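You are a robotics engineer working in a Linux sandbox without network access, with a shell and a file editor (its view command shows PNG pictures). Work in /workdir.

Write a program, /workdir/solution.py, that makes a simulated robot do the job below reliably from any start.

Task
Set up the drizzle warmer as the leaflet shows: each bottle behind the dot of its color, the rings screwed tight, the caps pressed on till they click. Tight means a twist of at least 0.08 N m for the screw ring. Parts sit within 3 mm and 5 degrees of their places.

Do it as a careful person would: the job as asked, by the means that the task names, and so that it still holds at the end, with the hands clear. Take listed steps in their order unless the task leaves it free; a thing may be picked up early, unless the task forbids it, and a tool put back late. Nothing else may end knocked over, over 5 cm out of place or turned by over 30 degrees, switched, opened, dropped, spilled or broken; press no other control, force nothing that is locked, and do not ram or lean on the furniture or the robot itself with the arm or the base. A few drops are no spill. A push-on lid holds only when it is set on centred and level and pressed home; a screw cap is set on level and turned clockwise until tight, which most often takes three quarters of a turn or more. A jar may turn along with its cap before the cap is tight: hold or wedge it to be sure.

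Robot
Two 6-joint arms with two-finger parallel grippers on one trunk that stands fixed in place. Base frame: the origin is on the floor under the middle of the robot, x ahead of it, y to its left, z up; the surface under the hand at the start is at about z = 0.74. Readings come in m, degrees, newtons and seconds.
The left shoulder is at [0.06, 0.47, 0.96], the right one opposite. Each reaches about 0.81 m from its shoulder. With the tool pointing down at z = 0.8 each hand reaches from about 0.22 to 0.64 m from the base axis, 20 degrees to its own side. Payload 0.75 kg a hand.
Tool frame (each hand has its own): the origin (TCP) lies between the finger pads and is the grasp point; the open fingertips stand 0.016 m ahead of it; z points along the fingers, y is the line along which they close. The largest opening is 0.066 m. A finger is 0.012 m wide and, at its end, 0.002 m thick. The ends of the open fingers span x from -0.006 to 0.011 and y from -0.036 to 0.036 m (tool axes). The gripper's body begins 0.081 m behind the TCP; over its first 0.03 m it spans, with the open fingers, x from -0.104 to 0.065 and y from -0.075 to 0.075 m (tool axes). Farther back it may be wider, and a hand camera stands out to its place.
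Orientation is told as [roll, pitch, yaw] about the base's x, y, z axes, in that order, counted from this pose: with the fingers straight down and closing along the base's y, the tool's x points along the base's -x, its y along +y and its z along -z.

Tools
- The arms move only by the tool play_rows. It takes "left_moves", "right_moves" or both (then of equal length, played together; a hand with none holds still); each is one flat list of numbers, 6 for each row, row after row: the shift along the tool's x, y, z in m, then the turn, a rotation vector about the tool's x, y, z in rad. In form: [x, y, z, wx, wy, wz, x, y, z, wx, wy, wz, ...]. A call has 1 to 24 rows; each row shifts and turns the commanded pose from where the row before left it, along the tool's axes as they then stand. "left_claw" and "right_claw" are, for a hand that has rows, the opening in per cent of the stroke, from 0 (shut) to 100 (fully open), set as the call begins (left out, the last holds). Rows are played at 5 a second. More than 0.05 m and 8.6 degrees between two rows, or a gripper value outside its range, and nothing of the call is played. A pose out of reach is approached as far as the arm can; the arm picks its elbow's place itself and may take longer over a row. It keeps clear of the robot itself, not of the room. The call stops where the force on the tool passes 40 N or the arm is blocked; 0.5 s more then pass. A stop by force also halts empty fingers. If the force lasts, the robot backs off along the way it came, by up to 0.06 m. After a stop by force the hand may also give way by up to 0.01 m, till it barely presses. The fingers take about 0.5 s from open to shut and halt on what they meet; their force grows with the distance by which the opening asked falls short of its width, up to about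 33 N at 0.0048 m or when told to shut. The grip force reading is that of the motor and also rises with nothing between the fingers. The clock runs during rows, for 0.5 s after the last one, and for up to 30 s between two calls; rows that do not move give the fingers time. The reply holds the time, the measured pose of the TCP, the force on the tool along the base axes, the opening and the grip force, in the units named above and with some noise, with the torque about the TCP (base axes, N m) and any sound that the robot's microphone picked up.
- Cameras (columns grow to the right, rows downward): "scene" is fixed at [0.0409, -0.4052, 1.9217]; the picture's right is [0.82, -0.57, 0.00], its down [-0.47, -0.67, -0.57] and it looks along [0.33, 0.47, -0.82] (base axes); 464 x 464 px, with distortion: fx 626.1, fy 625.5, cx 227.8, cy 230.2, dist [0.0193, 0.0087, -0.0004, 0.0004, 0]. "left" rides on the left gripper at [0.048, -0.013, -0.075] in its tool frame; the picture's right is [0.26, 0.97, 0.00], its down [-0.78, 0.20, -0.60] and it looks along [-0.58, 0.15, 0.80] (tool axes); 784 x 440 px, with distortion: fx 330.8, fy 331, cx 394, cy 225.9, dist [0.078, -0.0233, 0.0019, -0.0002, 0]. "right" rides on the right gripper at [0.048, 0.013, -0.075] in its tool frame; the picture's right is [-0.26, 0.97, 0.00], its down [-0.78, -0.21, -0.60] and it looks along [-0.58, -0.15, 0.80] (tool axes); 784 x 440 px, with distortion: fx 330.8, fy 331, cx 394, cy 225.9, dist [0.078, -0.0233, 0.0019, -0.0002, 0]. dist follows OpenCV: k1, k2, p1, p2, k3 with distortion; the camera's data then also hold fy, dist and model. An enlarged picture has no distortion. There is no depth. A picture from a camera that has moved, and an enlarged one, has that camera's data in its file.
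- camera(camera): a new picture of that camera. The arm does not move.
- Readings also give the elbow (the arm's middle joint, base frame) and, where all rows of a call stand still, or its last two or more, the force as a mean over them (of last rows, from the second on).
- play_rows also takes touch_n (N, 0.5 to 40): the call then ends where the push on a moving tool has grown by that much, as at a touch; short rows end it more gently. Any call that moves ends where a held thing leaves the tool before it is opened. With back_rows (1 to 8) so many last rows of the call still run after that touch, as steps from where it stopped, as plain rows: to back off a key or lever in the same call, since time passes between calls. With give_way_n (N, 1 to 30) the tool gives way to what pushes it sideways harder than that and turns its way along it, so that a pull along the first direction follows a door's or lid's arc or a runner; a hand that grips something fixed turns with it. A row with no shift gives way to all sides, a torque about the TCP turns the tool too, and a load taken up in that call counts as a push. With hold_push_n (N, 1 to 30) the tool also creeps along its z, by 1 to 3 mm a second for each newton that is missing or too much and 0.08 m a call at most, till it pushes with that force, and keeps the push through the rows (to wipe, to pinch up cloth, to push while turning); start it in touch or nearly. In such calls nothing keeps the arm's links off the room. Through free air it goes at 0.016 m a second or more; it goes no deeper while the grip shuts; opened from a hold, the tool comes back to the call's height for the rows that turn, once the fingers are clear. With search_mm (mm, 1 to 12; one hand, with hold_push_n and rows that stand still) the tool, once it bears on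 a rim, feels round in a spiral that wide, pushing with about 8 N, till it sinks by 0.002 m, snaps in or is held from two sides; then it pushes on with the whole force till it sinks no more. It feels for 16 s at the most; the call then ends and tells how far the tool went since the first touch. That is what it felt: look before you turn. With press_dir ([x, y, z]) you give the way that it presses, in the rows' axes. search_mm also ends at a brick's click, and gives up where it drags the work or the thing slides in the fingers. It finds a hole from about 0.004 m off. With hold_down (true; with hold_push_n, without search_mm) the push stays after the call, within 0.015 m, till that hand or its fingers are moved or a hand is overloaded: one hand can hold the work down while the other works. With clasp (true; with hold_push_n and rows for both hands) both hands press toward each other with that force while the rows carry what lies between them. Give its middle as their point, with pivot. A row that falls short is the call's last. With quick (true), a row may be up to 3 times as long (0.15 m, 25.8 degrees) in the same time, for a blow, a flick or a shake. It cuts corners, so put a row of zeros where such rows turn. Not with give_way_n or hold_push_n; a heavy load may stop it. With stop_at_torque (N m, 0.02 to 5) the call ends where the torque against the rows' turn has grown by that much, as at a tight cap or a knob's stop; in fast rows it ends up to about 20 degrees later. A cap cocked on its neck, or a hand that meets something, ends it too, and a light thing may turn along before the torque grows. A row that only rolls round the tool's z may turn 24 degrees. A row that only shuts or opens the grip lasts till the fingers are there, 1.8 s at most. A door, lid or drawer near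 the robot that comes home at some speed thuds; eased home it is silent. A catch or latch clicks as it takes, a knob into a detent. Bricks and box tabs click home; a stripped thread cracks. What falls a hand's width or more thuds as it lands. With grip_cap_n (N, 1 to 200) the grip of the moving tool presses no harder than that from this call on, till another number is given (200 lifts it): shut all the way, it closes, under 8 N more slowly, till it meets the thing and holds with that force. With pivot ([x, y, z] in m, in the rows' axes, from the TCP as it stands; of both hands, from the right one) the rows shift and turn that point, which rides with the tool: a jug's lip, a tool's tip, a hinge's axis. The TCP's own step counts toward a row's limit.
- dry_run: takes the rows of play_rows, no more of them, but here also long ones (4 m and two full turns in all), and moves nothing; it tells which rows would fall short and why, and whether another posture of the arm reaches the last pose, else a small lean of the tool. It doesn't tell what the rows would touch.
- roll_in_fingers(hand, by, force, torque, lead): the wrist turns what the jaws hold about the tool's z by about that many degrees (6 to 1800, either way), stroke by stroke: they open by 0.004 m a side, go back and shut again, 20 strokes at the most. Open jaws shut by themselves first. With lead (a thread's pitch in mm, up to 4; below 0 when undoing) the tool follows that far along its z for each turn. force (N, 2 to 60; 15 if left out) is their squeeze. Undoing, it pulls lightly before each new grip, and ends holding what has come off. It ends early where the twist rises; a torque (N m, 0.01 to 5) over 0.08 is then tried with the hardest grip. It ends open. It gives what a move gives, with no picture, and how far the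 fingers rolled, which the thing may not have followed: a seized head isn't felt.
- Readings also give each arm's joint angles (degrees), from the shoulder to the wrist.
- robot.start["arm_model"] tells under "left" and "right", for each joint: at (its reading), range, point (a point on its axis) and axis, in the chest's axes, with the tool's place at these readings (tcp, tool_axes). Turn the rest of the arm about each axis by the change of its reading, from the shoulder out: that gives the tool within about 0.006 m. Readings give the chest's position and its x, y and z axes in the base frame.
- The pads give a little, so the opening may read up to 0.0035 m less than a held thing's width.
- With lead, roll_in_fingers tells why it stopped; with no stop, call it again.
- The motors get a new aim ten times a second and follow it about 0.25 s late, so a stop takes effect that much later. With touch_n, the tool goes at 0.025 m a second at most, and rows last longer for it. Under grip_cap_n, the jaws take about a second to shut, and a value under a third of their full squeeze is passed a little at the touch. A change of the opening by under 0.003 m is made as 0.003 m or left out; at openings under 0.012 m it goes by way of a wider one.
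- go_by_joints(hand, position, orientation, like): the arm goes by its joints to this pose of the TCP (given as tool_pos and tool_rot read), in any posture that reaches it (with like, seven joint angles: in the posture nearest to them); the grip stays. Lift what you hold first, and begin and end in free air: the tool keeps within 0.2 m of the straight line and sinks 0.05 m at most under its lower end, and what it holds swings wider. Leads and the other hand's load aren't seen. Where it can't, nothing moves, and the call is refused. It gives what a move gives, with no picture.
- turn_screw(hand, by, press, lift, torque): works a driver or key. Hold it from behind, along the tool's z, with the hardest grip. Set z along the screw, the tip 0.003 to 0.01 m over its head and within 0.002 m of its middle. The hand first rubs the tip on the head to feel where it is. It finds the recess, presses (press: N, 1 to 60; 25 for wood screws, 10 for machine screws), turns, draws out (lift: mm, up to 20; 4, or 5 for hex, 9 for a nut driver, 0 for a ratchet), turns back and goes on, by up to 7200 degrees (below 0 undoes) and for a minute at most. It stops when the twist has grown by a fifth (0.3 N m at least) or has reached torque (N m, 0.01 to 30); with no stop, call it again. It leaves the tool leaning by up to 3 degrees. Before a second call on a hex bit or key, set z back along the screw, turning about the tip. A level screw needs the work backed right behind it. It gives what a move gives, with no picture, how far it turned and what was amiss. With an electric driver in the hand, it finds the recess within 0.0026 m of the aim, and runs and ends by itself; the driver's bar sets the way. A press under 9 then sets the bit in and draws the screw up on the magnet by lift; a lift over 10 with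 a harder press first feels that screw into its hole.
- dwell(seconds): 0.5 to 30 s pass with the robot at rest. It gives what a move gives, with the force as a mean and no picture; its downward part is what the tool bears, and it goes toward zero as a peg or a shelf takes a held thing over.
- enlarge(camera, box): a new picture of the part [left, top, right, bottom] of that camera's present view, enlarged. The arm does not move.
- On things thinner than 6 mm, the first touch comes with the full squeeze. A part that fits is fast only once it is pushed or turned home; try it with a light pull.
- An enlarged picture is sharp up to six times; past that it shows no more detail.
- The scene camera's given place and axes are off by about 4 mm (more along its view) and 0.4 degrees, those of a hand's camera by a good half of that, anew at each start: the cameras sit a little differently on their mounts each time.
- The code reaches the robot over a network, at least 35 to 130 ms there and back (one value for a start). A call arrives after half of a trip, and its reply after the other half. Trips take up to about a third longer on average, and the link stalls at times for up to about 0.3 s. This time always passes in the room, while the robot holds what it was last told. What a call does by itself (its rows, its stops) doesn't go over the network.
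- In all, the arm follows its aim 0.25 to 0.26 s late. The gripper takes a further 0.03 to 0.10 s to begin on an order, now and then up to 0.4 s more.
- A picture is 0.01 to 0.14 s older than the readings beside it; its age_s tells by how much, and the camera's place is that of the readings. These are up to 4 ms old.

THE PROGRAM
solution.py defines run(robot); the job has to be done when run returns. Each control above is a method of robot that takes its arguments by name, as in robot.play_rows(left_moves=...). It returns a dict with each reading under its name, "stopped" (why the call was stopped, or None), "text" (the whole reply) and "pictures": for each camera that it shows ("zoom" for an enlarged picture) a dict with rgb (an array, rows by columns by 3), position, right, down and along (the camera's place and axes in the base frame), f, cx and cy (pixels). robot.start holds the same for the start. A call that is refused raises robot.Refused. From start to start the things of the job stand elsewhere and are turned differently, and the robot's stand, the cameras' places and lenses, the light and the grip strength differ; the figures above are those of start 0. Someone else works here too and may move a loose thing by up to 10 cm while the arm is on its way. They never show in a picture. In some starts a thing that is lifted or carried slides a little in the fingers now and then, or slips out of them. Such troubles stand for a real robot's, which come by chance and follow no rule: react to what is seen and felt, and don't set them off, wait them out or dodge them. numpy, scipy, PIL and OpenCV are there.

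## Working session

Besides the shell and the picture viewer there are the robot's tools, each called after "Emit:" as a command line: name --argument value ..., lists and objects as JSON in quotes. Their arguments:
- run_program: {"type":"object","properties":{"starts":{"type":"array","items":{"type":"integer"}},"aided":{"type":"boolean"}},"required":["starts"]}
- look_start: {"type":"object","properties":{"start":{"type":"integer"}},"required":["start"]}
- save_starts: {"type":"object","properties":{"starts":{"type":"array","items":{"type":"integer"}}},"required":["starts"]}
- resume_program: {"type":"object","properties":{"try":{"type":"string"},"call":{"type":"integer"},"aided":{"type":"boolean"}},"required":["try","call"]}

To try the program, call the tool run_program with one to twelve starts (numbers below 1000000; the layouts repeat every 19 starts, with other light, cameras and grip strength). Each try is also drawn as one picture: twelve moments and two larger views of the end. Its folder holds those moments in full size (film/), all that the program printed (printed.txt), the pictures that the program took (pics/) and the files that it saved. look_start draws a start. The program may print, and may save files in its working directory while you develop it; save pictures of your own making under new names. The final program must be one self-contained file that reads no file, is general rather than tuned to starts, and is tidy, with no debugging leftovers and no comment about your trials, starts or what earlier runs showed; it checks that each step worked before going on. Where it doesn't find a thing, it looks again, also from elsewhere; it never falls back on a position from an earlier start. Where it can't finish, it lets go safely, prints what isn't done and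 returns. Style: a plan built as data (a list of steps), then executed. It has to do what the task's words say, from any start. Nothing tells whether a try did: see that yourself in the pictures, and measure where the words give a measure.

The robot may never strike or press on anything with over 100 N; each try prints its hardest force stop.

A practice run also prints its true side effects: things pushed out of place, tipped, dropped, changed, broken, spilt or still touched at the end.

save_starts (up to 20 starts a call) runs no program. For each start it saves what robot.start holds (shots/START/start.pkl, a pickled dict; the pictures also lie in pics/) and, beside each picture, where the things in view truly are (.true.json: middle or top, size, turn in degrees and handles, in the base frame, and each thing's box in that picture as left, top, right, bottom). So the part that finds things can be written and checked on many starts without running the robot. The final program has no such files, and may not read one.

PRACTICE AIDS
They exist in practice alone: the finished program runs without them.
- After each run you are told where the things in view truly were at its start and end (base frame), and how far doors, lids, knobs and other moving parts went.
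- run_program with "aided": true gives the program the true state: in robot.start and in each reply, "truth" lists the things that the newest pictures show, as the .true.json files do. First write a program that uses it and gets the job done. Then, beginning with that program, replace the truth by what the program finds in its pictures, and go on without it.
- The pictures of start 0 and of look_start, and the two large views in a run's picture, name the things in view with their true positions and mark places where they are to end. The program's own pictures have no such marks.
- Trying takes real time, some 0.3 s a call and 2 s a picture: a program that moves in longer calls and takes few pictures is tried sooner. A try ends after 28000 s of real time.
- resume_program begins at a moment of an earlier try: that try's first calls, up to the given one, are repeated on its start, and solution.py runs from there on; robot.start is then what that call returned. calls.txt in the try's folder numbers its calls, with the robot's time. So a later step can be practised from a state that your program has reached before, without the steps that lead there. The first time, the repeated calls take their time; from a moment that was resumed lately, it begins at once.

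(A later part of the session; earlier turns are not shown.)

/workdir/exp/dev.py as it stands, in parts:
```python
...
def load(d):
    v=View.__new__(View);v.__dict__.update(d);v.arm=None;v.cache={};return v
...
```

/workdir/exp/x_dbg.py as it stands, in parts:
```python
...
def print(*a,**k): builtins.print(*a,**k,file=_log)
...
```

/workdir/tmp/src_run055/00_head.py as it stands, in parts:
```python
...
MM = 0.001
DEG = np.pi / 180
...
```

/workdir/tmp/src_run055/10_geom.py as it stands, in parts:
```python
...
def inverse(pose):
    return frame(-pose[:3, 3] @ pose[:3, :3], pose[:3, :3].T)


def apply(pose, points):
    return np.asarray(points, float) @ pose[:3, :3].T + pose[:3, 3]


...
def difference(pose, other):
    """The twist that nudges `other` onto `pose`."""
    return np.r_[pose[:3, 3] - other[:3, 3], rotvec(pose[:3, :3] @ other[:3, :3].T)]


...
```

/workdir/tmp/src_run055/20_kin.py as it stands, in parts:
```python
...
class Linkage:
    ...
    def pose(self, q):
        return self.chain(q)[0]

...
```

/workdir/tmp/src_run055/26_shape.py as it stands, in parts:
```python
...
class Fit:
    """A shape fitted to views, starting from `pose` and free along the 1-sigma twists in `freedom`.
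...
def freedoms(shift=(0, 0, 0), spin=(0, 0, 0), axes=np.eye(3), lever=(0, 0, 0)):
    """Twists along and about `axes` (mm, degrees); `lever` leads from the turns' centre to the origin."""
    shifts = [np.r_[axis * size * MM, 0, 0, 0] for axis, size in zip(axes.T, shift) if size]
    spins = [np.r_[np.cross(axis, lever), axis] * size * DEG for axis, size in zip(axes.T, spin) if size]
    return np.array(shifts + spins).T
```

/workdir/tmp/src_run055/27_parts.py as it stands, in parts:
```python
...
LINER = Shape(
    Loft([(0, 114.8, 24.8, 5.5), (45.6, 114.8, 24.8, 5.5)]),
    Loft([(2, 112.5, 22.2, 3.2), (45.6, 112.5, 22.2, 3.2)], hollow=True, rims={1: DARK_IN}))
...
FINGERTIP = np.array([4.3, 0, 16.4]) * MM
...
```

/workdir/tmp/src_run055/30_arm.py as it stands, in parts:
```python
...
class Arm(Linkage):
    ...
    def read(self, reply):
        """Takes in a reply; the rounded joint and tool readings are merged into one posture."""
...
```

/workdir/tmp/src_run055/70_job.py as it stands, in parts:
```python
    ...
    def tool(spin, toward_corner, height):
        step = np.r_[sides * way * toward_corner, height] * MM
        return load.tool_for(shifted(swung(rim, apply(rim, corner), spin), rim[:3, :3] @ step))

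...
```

```bash
cd /workdir; grep -n -B14 -A12 "has met something" runs/055_start21/log.txt | cut -c1-170 | head -90; grep -n -B8 -A12 "cannot be made" runs/055_start21/log.txt | cut -c1-170
```

```text
6-    find cap [(0.62, 90), (0.3, 0), (0.28, 0)]
7-    find cap []
8-    find cap [(0.71, 90)]
9-  inspect cap [512.1 -91.3 747.0] True [513.0 -91.0 747.2] lean 90
10-    find nozzle [(0.61, 0)]
11-  inspect nozzle [642.2 -76.2 756.5] True [647.7 -75.1 756.6] lean 0
12-== 1 parts behind the warmer to the front call 94 t 127 cpu 49 mem 312
13-== 2 liner into the well call 94 t 127 cpu 51 mem 259
14-  take liner left [ 468.8  209.2  762.6] lean 0 pitch 7 * cost 6.8 -> seat call 94
15-    f1 take liner sup 0.91 sh 0.63 d [ 0.0  0.4  0.2] [ 0.0  0.0  0.0]
16-    took 50.9 off [-0.6  0.0 -0.5]
17-    f2 check_hold liner sup 0.72 sh 0.67 d [ 0.6 -0.0  0.5] [-0.4 -3.6 -0.1]
18-    f3 sight warmer sup 0.94 sh 0.31 d [-0.4  0.2 -0.0] [ 0.0  0.0 -0.1]
19-    ! 115 left stopped (left hand): the force on the tool passed its limit at 40 N (the readings are from
20:liner into the well: the left arm has met something: stopped (left hand): the force on the tool passed its limit at 40 N (the readings are from after the stop); the co
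21-    f4 check_hold liner sup 0.90 sh 0.67 d [-0.2 -0.1  0.2] [-0.4  0.0 -0.4]
22-== 2 liner into the well call 131 t 172 cpu 52 mem 260
23-  take liner left [ 468.8  209.6  762.7] lean 0 pitch 7 * cost 6.8 -> seat call 131
24-    f5 take liner sup 0.94 sh 0.63 d [ 1.5 -0.2  0.3] [ 0.0 -0.0 -0.5]
25-    took 50.6 off [ 0.8  0.0  0.3]
26-    f6 check_hold liner sup 0.65 sh 0.66 d [ 0.5  0.1  0.6] [-0.0 -3.7  0.2]
27-    f7 check_hold liner sup 0.63 sh 0.70 d [ 0.9 -9.3 -0.6] [ 0.2 -6.6  0.7]
28-    f8 sight warmer sup 0.94 sh 0.31 d [ 0.7 -0.3  0.1] [ 0.0  0.0  0.1]
29-    drop miss [ 0.1 -2.2  3.9]
30-    tip_in [ -3.3   0.9 -13.4] [ 0.3  0.6  0.1] F [-28.7  13.1   0.5]
31-    lower miss [ 2.8  0.1 -3.7] F [-4.7  3.2 11.7]
32-    f9 check_hold liner sup 0.76 sh 0.67 d [ 0.0 -0.1  1.6] [-0.2 -1.0  0.1]
33-    f10 sight warmer sup 0.92 sh 0.34 d [ 0.2 -0.1  0.1] [ 0.0  0.0  0.0]
34-    ! 166 left stopped (left hand): the force on the tool passed its limit at 40 N (the readings are from
35:liner into the well: the left arm has met something: stopped (left hand): the force on the tool passed its limit at 40 N (the readings are from after the stop); the co
36-    f11 check_hold liner sup 0.70 sh 0.67 d [ 0.1  0.2  0.1] [ 0.2 -0.2  0.0]
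37-    f12 check_hold liner sup 0.50 sh 0.66 d [ 0.4  2.1  0.0] [ 0.2 -0.4  0.1]
38-    drop miss [-0.7  0.7 -4.8]
39-== 2 liner into the well call 179 t 221 cpu 54 mem 286
40-  take liner left [ 470.3  209.4  763.0] lean 0 pitch 7 * cost 6.8 -> seat call 179
41-    f13 take liner sup 0.96 sh 0.62 d [ 4.6 -0.6  0.2] [ 0.0 -0.0 -0.1]
42-    took 50.9 off [-0.4  0.0  0.3]
43-    f14 check_hold liner sup 0.49 sh 0.67 d [-0.4  0.3 -0.6] [ 0.6  0.5 -0.2]
44-    f15 check_hold liner sup 0.61 sh 0.70 d [ 0.2 -8.6 -0.4] [ 0.4 -5.3  0.6]
45-    f16 sight warmer sup 0.94 sh 0.31 d [-0.2  0.3  0.0] [ 0.0  0.0 -0.0]
46-    tip_in [ 2.6 -0.1 -0.7] [-0.2 -0.8 -0.0] F [-21.9  10.2   8.2]
47-    f17 check_hold liner sup 0.32 sh 0.71 d [-0.7  0.9  1.8] [ 1.3 -0.7 -0.3]
45-    f16 sight warmer sup 0.94 sh 0.31 d [-0.2  0.3  0.0] [ 0.0  0.0 -0.0]
46-    tip_in [ 2.6 -0.1 -0.7] [-0.2 -0.8 -0.0] F [-21.9  10.2   8.2]
47-    f17 check_hold liner sup 0.32 sh 0.71 d [-0.7  0.9  1.8] [ 1.3 -0.7 -0.3]
48-    f18 check_hold liner sup 0.67 sh 0.72 d [ 2.0 -0.8  0.8] [ 2.8 -5.1  1.1]
49-    f19 sight warmer sup 0.97 sh 0.32 d [-0.1 -0.0  0.0] [ 0.0  0.0  0.1]
50-    tip_in [ 4.9 -1.6 10.4] [-0.9 -2.7  0.3] F [-12.4   6.0   9.2]
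51-    f20 check_hold liner sup 0.39 sh 0.73 d [-0.1  2.1 -0.2] [ 3.8 -0.0 -0.5]
52-    f21 check_hold liner sup 0.30 sh 0.73 d [-0.9  2.7  0.3] [ 4.4  1.1 -0.4]
53:liner into the well: the liner cannot be made out between the fingers
54-    f22 check_hold liner sup 0.19 sh 0.73 d [-0.3  1.8 -0.9] [ 3.0  0.3 -0.3]
55-    f23 check_hold liner sup 0.47 sh 0.71 d [-0.8  6.8  0.6] [ 4.3  1.5 -0.3]
56-    drop miss [-0.2  0.1 -4.4]
57-== 2 liner into the well call 237 t 281 cpu 56 mem 296
58-  take liner left [ 474.9  208.8  763.2] lean 0 pitch 7 * cost 6.8 -> seat call 237
59-    f24 take liner sup 0.91 sh 0.59 d [ 2.7  7.5 -0.1] [-0.0  0.0  0.1]
60-    took 50.9 off [-0.3  0.0 -0.5]
61-    f25 check_hold liner sup 0.75 sh 0.67 d [ 0.6  0.2  0.3] [-0.2 -3.6 -0.1]
62-    f26 sight warmer sup 0.95 sh 0.30 d [-1.3  0.5 -0.1] [ 0.0  0.0  0.1]
63-    tip_in [ -2.7   0.7 -14.5] [ 0.3  0.5 -0.0] F [-27.6  14.2  -0.4]
64-    lower miss [ 2.6 -0.0 -2.1] F [-29.8  14.8   9.6]
65-    f27 check_hold liner sup 0.69 sh 0.67 d [ 0.4 -0.0  0.7] [-0.3 -1.3  0.3]
```

```bash
cd /workdir && head -70 runs/055_start28/log.txt | grep -v "^    f[0-9]" | cut -c1-150; echo ......; head -40 runs/055_start35/log.txt | grep -v "^    f[0-9]"| cut -c1-150; echo .....; sed -n '/== 21/,$p' runs/055_start31/log.txt | cut -c1-150 | head -70
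```

```text
== 0 look over the table call 0 t 0 cpu 1 mem 110
  stock war90 cov81 lin82 sta94 bot76 bot74 bot65 bot64 rin85 rin82 rin81 rin78 cap79 cap77 cap77 cap73 the34 noz88 noz84 noz84 noz79 wall 0.655
    find cap [(0.64, 90)]
    find cap []
  inspect cap [ 503.2 -105.0  747.0] True [ 503.4 -104.5  746.8] lean 90
    find thermometer [(0.23, 79)]
    find thermometer []
  inspect thermometer [ 248.2  248.7  748.9] False [ 248.2  248.7  748.9] lean 79
    find thermometer [(0.36, 79), (0.3, 79), (0.29, 79)]
    find thermometer [(0.31, 79)]
look over the table: a thermometer is nowhere to be seen
== 0 look over the table call 143 t 188 cpu 52 mem 375
  stock war90 cov80 lin84 sta94 bot75 bot74 bot63 bot57 rin83 rin79 rin79 rin75 cap79 cap76 cap76 cap75 the36 noz87 noz86 noz84 noz78 wall 0.655
    find cap [(0.67, 90)]
    find cap []
  inspect cap [ 503.9 -104.9  747.0] True [ 504.3 -104.9  747.2] lean 90
    find thermometer [(0.31, 79)]
    find thermometer [(0.31, 79)]
  inspect thermometer [ 577.3  277.6  748.9] False [ 577.3  277.6  748.9] lean 79
    find thermometer [(0.67, 79), (0.34, 79), (0.32, 79)]
    find thermometer [(0.24, 79)]
    find thermometer [(0.26, 79)]
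  inspect thermometer [ 579.5  329.8  748.8] False [ 577.3  277.6  748.9] lean 79
    find thermometer [(0.25, 79)]
    find thermometer [(0.26, 79)]
  inspect thermometer [ 579.1  328.2  748.8] False [ 577.3  277.6  748.9] lean 79
look over the table: a thermometer is nowhere to be seen
== 0 look over the table call 321 t 436 cpu 110 mem 379
  stock war84 cov79 lin87 sta91 bot72 bot72 bot65 bot63 rin79 rin77 rin75 rin74 cap80 cap79 cap76 cap75 the79 noz86 noz86 noz86 noz81 wall 0.656
    find cap [(0.71, 90)]
  inspect cap [ 504.2 -104.7  747.0] True [ 504.2 -104.7  747.1] lean 90
== 1 parts behind the warmer to the front call 384 t 529 cpu 151 mem 282
== 2 liner into the well call 384 t 529 cpu 153 mem 293
  take liner left [ 367.4  213.7  762.5] lean 0 pitch 0  cost 0.2 -> seat call 384
    took 49.4 off [-0.3  0.0 -0.2]
    tip_in [ -0.5   0.4 -15.0] [ 0.3  0.5 -0.2] F [-13.5   8.6   0.9]
    lower miss [ 0.0  0.1 -0.2] F [-4.1  2.2  3.6]
== 3 cover onto the liner call 421 t 572 cpu 154 mem 256
  take cover left [ 268.9  125.3  746.4] lean 0 pitch 0 * cost 2.3 -> seat call 421
    took 17.4 off [-0.5  0.0 -0.4]
    tip_in [ 0.7  0.6 -6.9] [ 0.1  0.2  0.4] F [ 16.7 -11.1  -5.0]
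    lower miss [-1.5  0.3 -4.0] F [11.7 -7.4  0.3]
== 4 parts behind the bottles to the front call 453 t 604 cpu 155 mem 307
== 5 bottle behind dot 1 call 453 t 604 cpu 158 mem 334
  take bottle left [ 377.5  394.4  795.0] lean 0 pitch 0  cost 0.0 -> seat call 453
    took 22.5 off [-0.4  0.0 -0.6]
    tip_in [ -1.7   0.7 -14.0] [ 0.3  0.5  0.5] F [-6.8  4.1  0.6]
    lower miss [ 0.6 -0.4  1.3] F [ 2.7 -0.7  2.3]
    lower miss [-1.8  0.6 -1.9] F [ 3.9 -1.7 14.0]
== 6 bottle behind dot 2 call 497 t 651 cpu 158 mem 299
  take bottle left [ 272.3  383.2  795.0] lean 0 pitch 0  cost 0.0 -> seat call 497
    took 22.5 off [ 0.5  0.0  0.2]
    tip_in [ -0.7   1.7 -14.7] [ 0.2  0.5 -0.0] F [ 1.7 -1.0  2.8]
    lower miss [ 0.3 -0.2  1.0] F [-0.2  0.5  2.8]
......
== 0 look over the table call 0 t 0 cpu 1 mem 110
  stock war71 cov71 lin59 sta63 bot66 bot66 bot57 bot51 rin68 rin65 rin64 rin59 cap80 cap76 cap71 cap45 the68 noz84 noz76 noz74 noz45 wall 0.754
    find cap [(0.77, 90)]
  inspect cap [447.6 -89.8 747.0] True [446.7 -90.4 746.8] lean 90
    find liner [(0.71, 0)]
  inspect liner [ 367.5  240.1  762.6] True [ 368.5  257.7  762.4] lean 1
    find cap [(0.42, 90)]
    find cap []
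  inspect cap [ 292.8   70.3  749.5] False [ 292.8   70.3  749.5] lean 0
    find cap [(0.4, 0)]
    find cap []
    find cap [(0.42, 0)]
    find cap []
  inspect cap [ 291.0   76.4  749.5] False [ 292.8   70.3  749.5] lean 0
look over the table: a cap is nowhere to be seen
== 0 look over the table call 165 t 219 cpu 59 mem 372
  stock war67 cov72 lin59 sta60 bot66 bot61 bot59 bot49 rin72 rin70 rin67 rin63 cap80 cap77 cap72 cap48 the70 noz82 noz78 noz74 noz43 wall 0.755
    find cap [(0.63, 90)]
    find cap []
  inspect cap [448.7 -88.9 746.9] True [447.4 -89.7 746.8] lean 90
    find liner [(0.69, 0)]
  inspect liner [ 368.3  242.4  762.5] True [ 369.2  258.1  762.8] lean 0
    find cap [(0.51, 90)]
    find cap []
.....
== 21 thermometer into its hole call 1376 t 1718 cpu 94 mem 282
  take thermometer left [ 559.9  516.4  748.8] lean 79 pitch 98  cost 9.0 -> [ 320.2   28.0  741.4] call 1376
    f126 take probe sup 0.81 sh 0.68 d [-0.4  0.1 -0.1] [ 0.0  0.0  0.4]
    took 26.8 off [-0.3  0.0 -0.2]
    f127 check_hold probe sup 0.87 sh 0.65 d [ 0.3 -0.5 -1.9] [-1.1 -0.6  0.0]
  take thermometer right [340.0  -6.2 748.9] lean 79 pitch 38  cost 4.3 -> seat call 1404
    f128 take probe sup 0.63 sh 1.00 d [-1.8  0.0 -0.1] [-0.0 -0.0  0.9]
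    took 26.8 off [ 0.5  0.0 -0.3]
    f129 check_hold probe sup 0.79 sh 0.81 d [ 0.4  0.6 -0.8] [ 0.1  0.2 -0.0]
    f130 sight warmer sup 0.66 sh 0.44 d [ 1.4 -0.2 -0.3] [ 0.0  0.0  0.1]
    f131 aim_at_hole mouth sup 0.90 sh 1.00 d [-0.1  0.2 -0.0] [ 0.0  0.0  0.0]
    settle left [-0.1 -0.6 -1.0]
    set_on [ 1.3  0.2 -3.2] F [ 3.4  3.9  5.6]
    drop miss [-1.1 -1.0 -5.6]
    set_on [ 3.1  3.4 -0.5] F [ 4.7  4.5  7.8]
    drop miss [-0.9 -1.2 -5.4]
    set_on [ 0.0 -0.2 -0.7] F [-0.3  1.4  6.7]
    f132 check_hold probe sup 0.75 sh 0.81 d [ 1.5  1.5  0.3] [ 1.0 -0.9  0.0]
    f133 sight warmer sup 0.65 sh 0.42 d [ 0.4  0.0 -0.1] [ 0.0  0.0  0.1]
    f134 aim_at_hole mouth sup 0.92 sh 1.00 d [ 0.2  0.4  0.0] [ 0.0  0.0  0.0]
    settle left [ 0.7  0.9  2.8]
    drop miss [-0.5 -1.2 -5.4]
    set_on [-0.6  2.9 -0.6] F [ 4.3  3.7  6.0]
    settle left [-2.1  0.2 -0.6]
    drop miss [-1.7 -0.1 -5.4]
    set_on [ 3.8 -1.0 -0.6] F [-3.2 -3.4  6.3]
    settle left [-0.3 -0.4 -0.6]
    set_on [ 0.9  1.0 -2.7] F [ 4.0  3.5  4.1]
    f135 check_hold probe sup 0.77 sh 0.81 d [-0.5 -0.6  0.4] [-0.5  0.4 -0.0]
    f136 sight warmer sup 0.66 sh 0.43 d [ 0.0 -0.0 -0.1] [ 0.0  0.0 -0.0]
    f137 aim_at_hole mouth sup 0.93 sh 1.00 d [ 0.2  0.4  0.0] [ 0.0  0.0  0.0]
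    drop miss [-1.6 -2.0 -5.7]
    set_on [ 5.6  6.7 -0.3] F [  9.3  11.0   7.9]
    drop miss [-0.6 -0.4 -5.1]
    set_on [-2.2 -3.2 -0.9] F [-6.4 -5.1  7.1]
    drop miss [-1.1 -0.8 -5.3]
    set_on [ 1.1  4.9 -0.7] F [ 2.2  1.9  7.1]
    f138 check_hold probe sup 0.77 sh 0.80 d [-1.6 -1.9  0.5] [-1.4  1.2 -0.0]
    f139 sight warmer sup 0.64 sh 0.43 d [ 0.1  0.3  0.1] [ 0.0  0.0  0.0]
    f140 aim_at_hole mouth sup 0.94 sh 1.00 d [ 0.1  0.3  0.0] [ 0.0  0.0  0.0]
    drop miss [-1.3 -1.1 -5.4]
    set_on [ 2.2 -1.7 -0.6] F [ 4.5  5.9  8.0]
    drop miss [-1.2 -1.5 -5.6]
    set_on [ 5.5  2.4 -0.4] F [ 2.0  2.9  7.1]
    settle left [ 0.4 -0.9 -0.9]
    drop miss [-0.6 -1.2 -5.3]
    set_on [-2.6  1.5 -0.8] F [ 1.8  3.5  7.3]
thermometer into its hole: the thermometer does not go into its hole
    REFUSED go_by_joints it found no way there; nothing moved
    f141 check_hold probe sup 0.83 sh 0.81 d [ 0.1 -0.1  1.3] [ 0.7  0.4  0.0]
== 21 thermometer into its hole call 1642 t 1971 cpu 100 mem 293
  take thermometer right [338.8  -5.9 748.8] lean 79 pitch 38  cost 4.4 -> seat call 1642
    f142 take probe sup 0.64 sh 1.00 d [ 0.4 -0.3 -0.1] [-0.0  0.0  0.3]
    took 26.8 off [ 0.7  0.0 -0.6]
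    f143 check_hold probe sup 0.81 sh 0.81 d [-0.1  0.5 -0.3] [ 0.2  0.4 -0.0]
    f144 sight warmer sup 0.60 sh 0.48 d [ 0.1 -0.3 -0.2] [ 0.0  0.0 -0.0]
    f145 aim_at_hole mouth sup 0.91 sh 1.00 d [-0.1  0.1 -0.0] [ 0.0  0.0  0.0]
    settle left [-1.4 -1.0 -1.2]
    set_on [ 0.7  0.9 -5.2] F [ 2.8  2.7  3.4]
    lower miss [-1.6 -1.4 -3.0] F [-5.0 -4.0  8.1]
    f146 check_hold probe sup 0.62 sh 0.81 d [-0.0 -0.0 -0.1] [-0.2  0.2 -0.0]
    f147 put_thermometer probe sup 0.64 sh 1.00 d [-0.3  0.6  0.7] [ 1.4 -0.3 -0.0]
The warmer is set up.
calls 1705 clock 2038.2 real 3101
```

```bash
cd /workdir && cat exp/sh.py | head -20; python exp/sh.py 055_start21 2 6 7 14 15 17; sed -n 65,72p runs/055_start21/log.txt | cut -c1-150; sed -n 105,118p runs/055_start21/calls.txt
```

```text
import sys,glob
exec(open('/workdir/exp/dev.py').read())
# sh.py RUN n n .. RUN n ..   (RUN contains '_')
ims=[]
for a in sys.argv[1:]:
    if '_' in a: run='/workdir/runs/'+a;continue
    fs=sorted(glob.glob(run+'/pics/%03d_*.png'%int(a[1:]))) if a[0]=='p' else sorted(glob.glob(run+'/f%03d_*.jpg'%int(a)))
    for f in fs: ims.append(cv2.resize(cv2.imread(f)[...,::-1],None,fx=.75,fy=.75,interpolation=cv2.INTER_AREA))
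sheet(ims,1780)
    f27 check_hold liner sup 0.69 sh 0.67 d [ 0.4 -0.0  0.7] [-0.3 -1.3  0.3]
    f28 check_hold liner sup 0.90 sh 0.67 d [ 1.4  0.0  0.3] [-0.5 -2.4  0.3]
    f29 leave_in_well liner sup 0.92 sh 0.60 d [ 0.1 -0.6  0.8] [ 0.3  0.0  0.2]
== 3 cover onto the liner call 273 t 314 cpu 57 mem 295
  take cover left [ 356.2  218.5  746.4] lean 0 pitch 15 * cost 4.7 -> seat call 273
    f30 take cover sup 0.91 sh 0.78 d [-0.9 -0.4 -0.3] [ 0.0  0.0 -0.0]
    took 17.3 off [ 0.6  0.0 -0.3]
    f31 check_hold cover sup 0.71 sh 0.44 d [ 0.4 -0.1 -0.4] [-0.1  0.0  0.1]
105 144.7 s go_by_joints
106 145.5 s go_by_joints
107 146.2 s go_by_joints
108 147.1 s go_by_joints
109 148.6 s play_rows
110 149.8 s play_rows
111 151.2 s play_rows
112 152.2 s go_by_joints
113 152.3 s camera
114 154.6 s go_by_joints
115 155.8 s go_by_joints
116 157.3 s play_rows
117 159.4 s go_by_joints
118 160.8 s play_rows
```

View /workdir/tmp/m1.png

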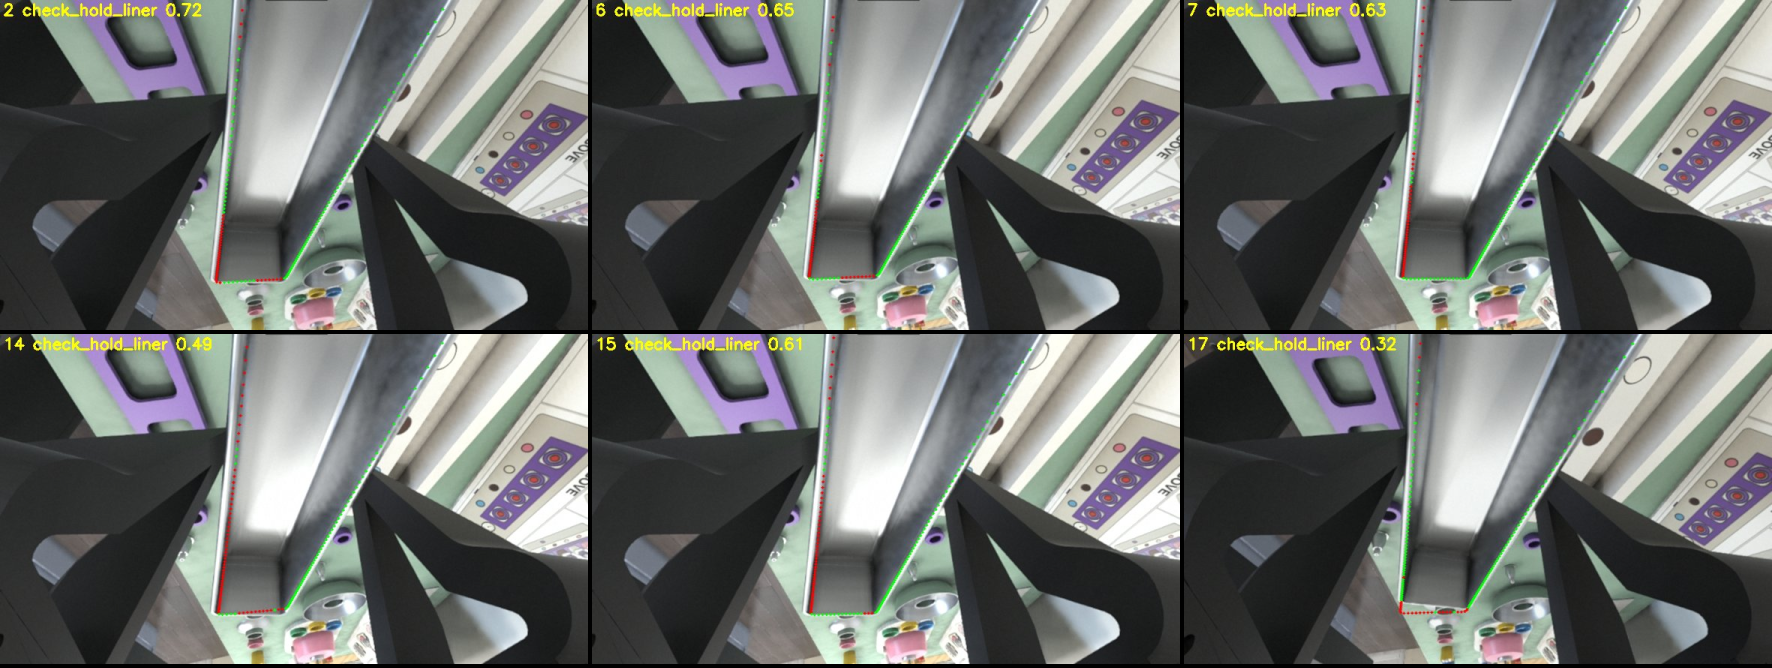

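```bash
cd /workdir && ls runs/055_start21/f0[0-2]*.pkl; cat > exp/t_roll.py <<'E'
exec(open('/workdir/exp/dev.py').read())
for n in (12,14,17,20,22,23):
    try: C=pickle.load(open('/workdir/runs/055_start21/f%03d.pkl'%n,'rb'))
    except FileNotFoundError: continue
    v=load(C['views'][0]);pose=C['pose'];tool=v.tool
    lever=pose[:3,3]-apply(tool,FINGERTIP-4*MM*Z)
    print(n,'askew',(inverse(tool)@pose)[1,2]/DEG)
    for sh,sp in (((1,.3,1),(1.4,.85,.26)),((1,.3,1),(4,.85,.26)),((1,1.5,1),(4,.85,.26)),((1,1.5,2),(4,.85,.26)),((2,1.5,3),(5,2,.5))):
        f=Fit(LINER,pose,[v],freedoms(sh,sp,tool[:3,:3],lever));d=difference(f.pose,pose)
        h=inverse(tool)@f.pose
        print('   ',sh,sp,'%.2f'%f.support,'askew %.1f'%(h[1,2]/DEG),'hold',h[:3,3]/MM,'pitch %.1f'%(h[0,2]/DEG))
E
python exp/t_roll.py
```

```text
runs/055_start21/f014.pkl
runs/055_start21/f017.pkl
runs/055_start21/f020.pkl
runs/055_start21/f021.pkl
runs/055_start21/f022.pkl
runs/055_start21/f023.pkl
14 askew 13.861103589665474
    (1, 0.3, 1) (1.4, 0.85, 0.26) 0.78 askew 10.4 hold [ 7.76 -6.50 42.44] pitch -7.9
    (1, 0.3, 1) (4, 0.85, 0.26) 0.94 askew 9.0 hold [ 7.37 -5.50 43.20] pitch -7.5
    (1, 1.5, 1) (4, 0.85, 0.26) 0.54 askew 12.5 hold [ 7.56 -8.18 41.06] pitch -7.5
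    (1, 1.5, 2) (4, 0.85, 0.26) 0.56 askew 12.6 hold [ 8.07 -8.68 39.95] pitch -8.1
    (2, 1.5, 3) (5, 2, 0.5) 0.91 askew 9.9 hold [ 8.11 -6.21 42.56] pitch -7.5
17 askew 8.899204459936053
    (1, 0.3, 1) (1.4, 0.85, 0.26) 0.31 askew 8.3 hold [-0.19 -5.67 42.99] pitch -10.4
    (1, 0.3, 1) (4, 0.85, 0.26) 0.27 askew 8.1 hold [-0.11 -5.49 43.10] pitch -10.5
    (1, 1.5, 1) (4, 0.85, 0.26) 0.38 askew 9.6 hold [-0.22 -6.60 42.36] pitch -10.4
    (1, 1.5, 2) (4, 0.85, 0.26) 0.57 askew 11.0 hold [ 0.10 -7.58 41.54] pitch -10.3
    (2, 1.5, 3) (5, 2, 0.5) 0.74 askew 3.2 hold [ 1.82 -2.32 43.93] pitch -12.4
20 askew 4.617300659258494
    (1, 0.3, 1) (1.4, 0.85, 0.26) 0.61 askew 6.6 hold [ 0.73 -4.37 43.89] pitch -16.3
    (1, 0.3, 1) (4, 0.85, 0.26) 0.61 askew 7.0 hold [ 0.78 -4.68 43.70] pitch -16.3
    (1, 1.5, 1) (4, 0.85, 0.26) 0.60 askew 7.2 hold [ 0.81 -4.83 43.60] pitch -16.3
    (1, 1.5, 2) (4, 0.85, 0.26) 0.58 askew 7.5 hold [ 1.09 -4.98 43.41] pitch -16.3
    (2, 1.5, 3) (5, 2, 0.5) 0.52 askew 7.5 hold [ 0.73 -5.02 43.43] pitch -16.5
22 askew 4.61730065925849
    (1, 0.3, 1) (1.4, 0.85, 0.26) 0.16 askew 6.4 hold [ 1.12 -4.21 43.81] pitch -16.6
    (1, 0.3, 1) (4, 0.85, 0.26) 0.16 askew 6.9 hold [ 1.08 -4.54 43.64] pitch -16.6
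    (1, 1.5, 1) (4, 0.85, 0.26) 0.16 askew 7.1 hold [ 1.06 -4.72 43.54] pitch -16.6
    (1, 1.5, 2) (4, 0.85, 0.26) 0.14 askew 7.4 hold [ 1.33 -4.90 43.34] pitch -16.6
    (2, 1.5, 3) (5, 2, 0.5) 0.14 askew 7.1 hold [ 1.27 -4.71 43.46] pitch -16.7
23 askew 4.61730065925849
    (1, 0.3, 1) (1.4, 0.85, 0.26) 0.16 askew 6.4 hold [ 1.12 -4.21 43.81] pitch -16.6
    (1, 0.3, 1) (4, 0.85, 0.26) 0.16 askew 6.9 hold [ 1.08 -4.54 43.64] pitch -16.6
    (1, 1.5, 1) (4, 0.85, 0.26) 0.16 askew 7.1 hold [ 1.06 -4.72 43.54] pitch -16.6
    (1, 1.5, 2) (4, 0.85, 0.26) 0.14 askew 7.4 hold [ 1.33 -4.90 43.34] pitch -16.6
    (2, 1.5, 3) (5, 2, 0.5) 0.14 askew 7.1 hold [ 1.27 -4.71 43.46] pitch -16.7
```

```bash
cd /workdir && cat src/20_kin.py src/10_geom.py; grep -h "stopped (" runs/0[45]*_*/log.txt | grep "^    !" | cut -c1-100 | sed 's/! [0-9]*//' | sort | uniq -c; grep -l "passed its lim" runs/04[5-9]*_*/log.txt runs/05*_*/log.txt
```

```text
# ---------------------------------------------------------------------------------------------
# Arm kinematics
# ---------------------------------------------------------------------------------------------

UPPER_ARM = np.array([0.05955, 0.0, 0.3])
FOREARM = 0.3
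HAND = 0.1997
FULL_SPAN = 0.6
JOINT_LOW = np.array([-170, -95, 28, -165, 8, -170]) * DEG
JOINT_HIGH = np.array([170, 69, 170, 165, 122, 170]) * DEG
LUMPED_MASSES = (1.0, 0.8, 0.9)


class Linkage:
    """Joints: azimuth, shoulder, elbow, forearm roll, wrist pitch, tool spin."""

    def __init__(self, shoulder):
        self.shoulder = np.asarray(shoulder, float)

    def chain(self, q):
        """Tool pose, and the axis and a point of every joint."""
        base = turn(Z * q[0])
        elbow = self.shoulder + base @ turn(Y * q[1]) @ UPPER_ARM
        forearm = base @ turn(Y * (q[1] + q[2]))
        wrist = elbow + forearm[:, 2] * FOREARM
        rolled = forearm @ turn(Z * q[3])
        tool = rolled @ turn(Y * q[4]) @ turn(Z * q[5])
        axes = np.array([Z, base[:, 1], base[:, 1], forearm[:, 2], rolled[:, 1], tool[:, 2]])
        points = np.array([self.shoulder, self.shoulder, elbow, wrist, wrist, wrist])
        return frame(wrist + tool[:, 2] * HAND, tool), axes, points

    def pose(self, q):
        return self.chain(q)[0]

    def jacobian(self, q):
        tool, axes, points = self.chain(q)
        return np.vstack([np.cross(axes, tool[:3, 3] - points).T, axes.T])

    def gravity(self, q):
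        """Rough torque of the arm's own weight on every joint."""
        tool, axes, points = self.chain(q)
        places = (points[2], points[3], points[3] + tool[:3, 2] * HAND / 2)
        torque = np.zeros(6)
        for mass, place, joints in zip(LUMPED_MASSES, places, (2, 3, 6)):
            torque[:joints] -= 9.8 * mass * np.cross(axes, place - points)[:joints, 2]
        return torque

    def wrist(self, pose):
        return pose[..., :3, 3] - HAND * pose[..., :3, 2]

    def elbow(self, q):
        return self.shoulder + Rotation.from_euler("ZY", q[..., :2]).apply(UPPER_ARM)

    def joints(self, pose):
        """Elbow-up postures for tool poses; the arm is stretched toward one out of reach."""
        x, y, z = (self.wrist(pose) - self.shoulder).T
        upper, bend = norm(UPPER_ARM), np.arctan2(UPPER_ARM[0], UPPER_ARM[2])
        span = np.clip(np.sqrt(x * x + y * y + z * z), 0.02, upper + FOREARM - 1e-6)
        azimuth = np.arctan2(y, x)
        shoulder = (np.arctan2(np.hypot(x, y), z) - bend
                    - np.arccos((upper ** 2 + span ** 2 - FOREARM ** 2) / (2 * upper * span)))
        elbow = np.arccos((span ** 2 - upper ** 2 - FOREARM ** 2) / (2 * upper * FOREARM)) + bend
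        forearm = Rotation.from_euler("ZY", np.stack([azimuth, shoulder + elbow], -1))
        wrist = forearm.inv().as_matrix() @ pose[..., :3, :3]
        return np.stack([azimuth, shoulder, elbow, np.arctan2(wrist[..., 1, 2], wrist[..., 0, 2]),
                         np.arccos(np.clip(wrist[..., 2, 2], -1, 1)),
                         np.arctan2(wrist[..., 2, 1], -wrist[..., 2, 0])], -1)

    def within_reach(self, pose):
        """The pose, drawn in toward the shoulder if it is too far out."""
        reach = self.wrist(pose) - self.shoulder
        excess = norm(reach[:2]) - np.sqrt(max(FULL_SPAN ** 2 - reach[2] ** 2, 0))
        return shifted(pose, -unit(reach * [1, 1, 0]) * max(excess, 0))


# ---------------------------------------------------------------------------------------------
# Frames
# ---------------------------------------------------------------------------------------------

def turn(vector):
    """Rotation matrix of a rotation vector."""
    return cv2.Rodrigues(np.asarray(vector, float))[0]


def rotvec(matrix):
    return Rotation.from_matrix(matrix).as_rotvec()


def frame(position=(0, 0, 0), axes=np.eye(3)):
    out = np.eye(4)
    out[:3, :3], out[:3, 3] = axes, position
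    return out


def flat(x, y, z, yaw=0.0):
    return frame((x, y, z), turn(Z * yaw))


def inverse(pose):
    return frame(-pose[:3, 3] @ pose[:3, :3], pose[:3, :3].T)


def apply(pose, points):
    return np.asarray(points, float) @ pose[:3, :3].T + pose[:3, 3]


def shifted(pose, step):
    return frame(pose[:3, 3] + step, pose[:3, :3])


def nudged(pose, twist):
    """The pose shifted by twist[:3] and turned about its own origin by twist[3:]."""
    return frame(pose[:3, 3] + twist[:3], turn(twist[3:]) @ pose[:3, :3])


def difference(pose, other):
    """The twist that nudges `other` onto `pose`."""
    return np.r_[pose[:3, 3] - other[:3, 3], rotvec(pose[:3, :3] @ other[:3, :3].T)]


def swung(pose, point, vector):
    """The pose turned by a rotation vector about a point."""
    spin = turn(vector)
    return frame(point + spin @ (pose[:3, 3] - point), spin @ pose[:3, :3])


def norm(vector):
    return float(np.linalg.norm(vector))


def unit(vectors):
    return vectors / np.maximum(np.linalg.norm(vectors, axis=-1, keepdims=True), 1e-12)


def wrap(angle, period=2 * np.pi):
    return (angle + period / 2) % period - period / 2


def heading(vector):
    return np.arctan2(vector[1], vector[0])


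def yaw_of(pose):
    return heading(pose[:3, 0])


def lean_of(pose):
    """Angle between the pose's z axis and the vertical."""
    return np.arccos(np.clip(pose[2, 2], -1, 1))


DOWN = np.diag([-1.0, 1.0, -1.0])


def hand_pose(position, yaw, tilt=0.0):
    """Tool pose that faces `yaw` and points `tilt` forward of straight down."""
    return frame(position, turn(Z * yaw) @ turn(-Y * tilt) @ DOWN)


      2      left stopped (left hand): the force on the tool passed its limit at 40 N (the readings are
      2      left stopped (left hand): the held thing left the tool; the commanded pose is now the meas
runs/055_start21/log.txt
```

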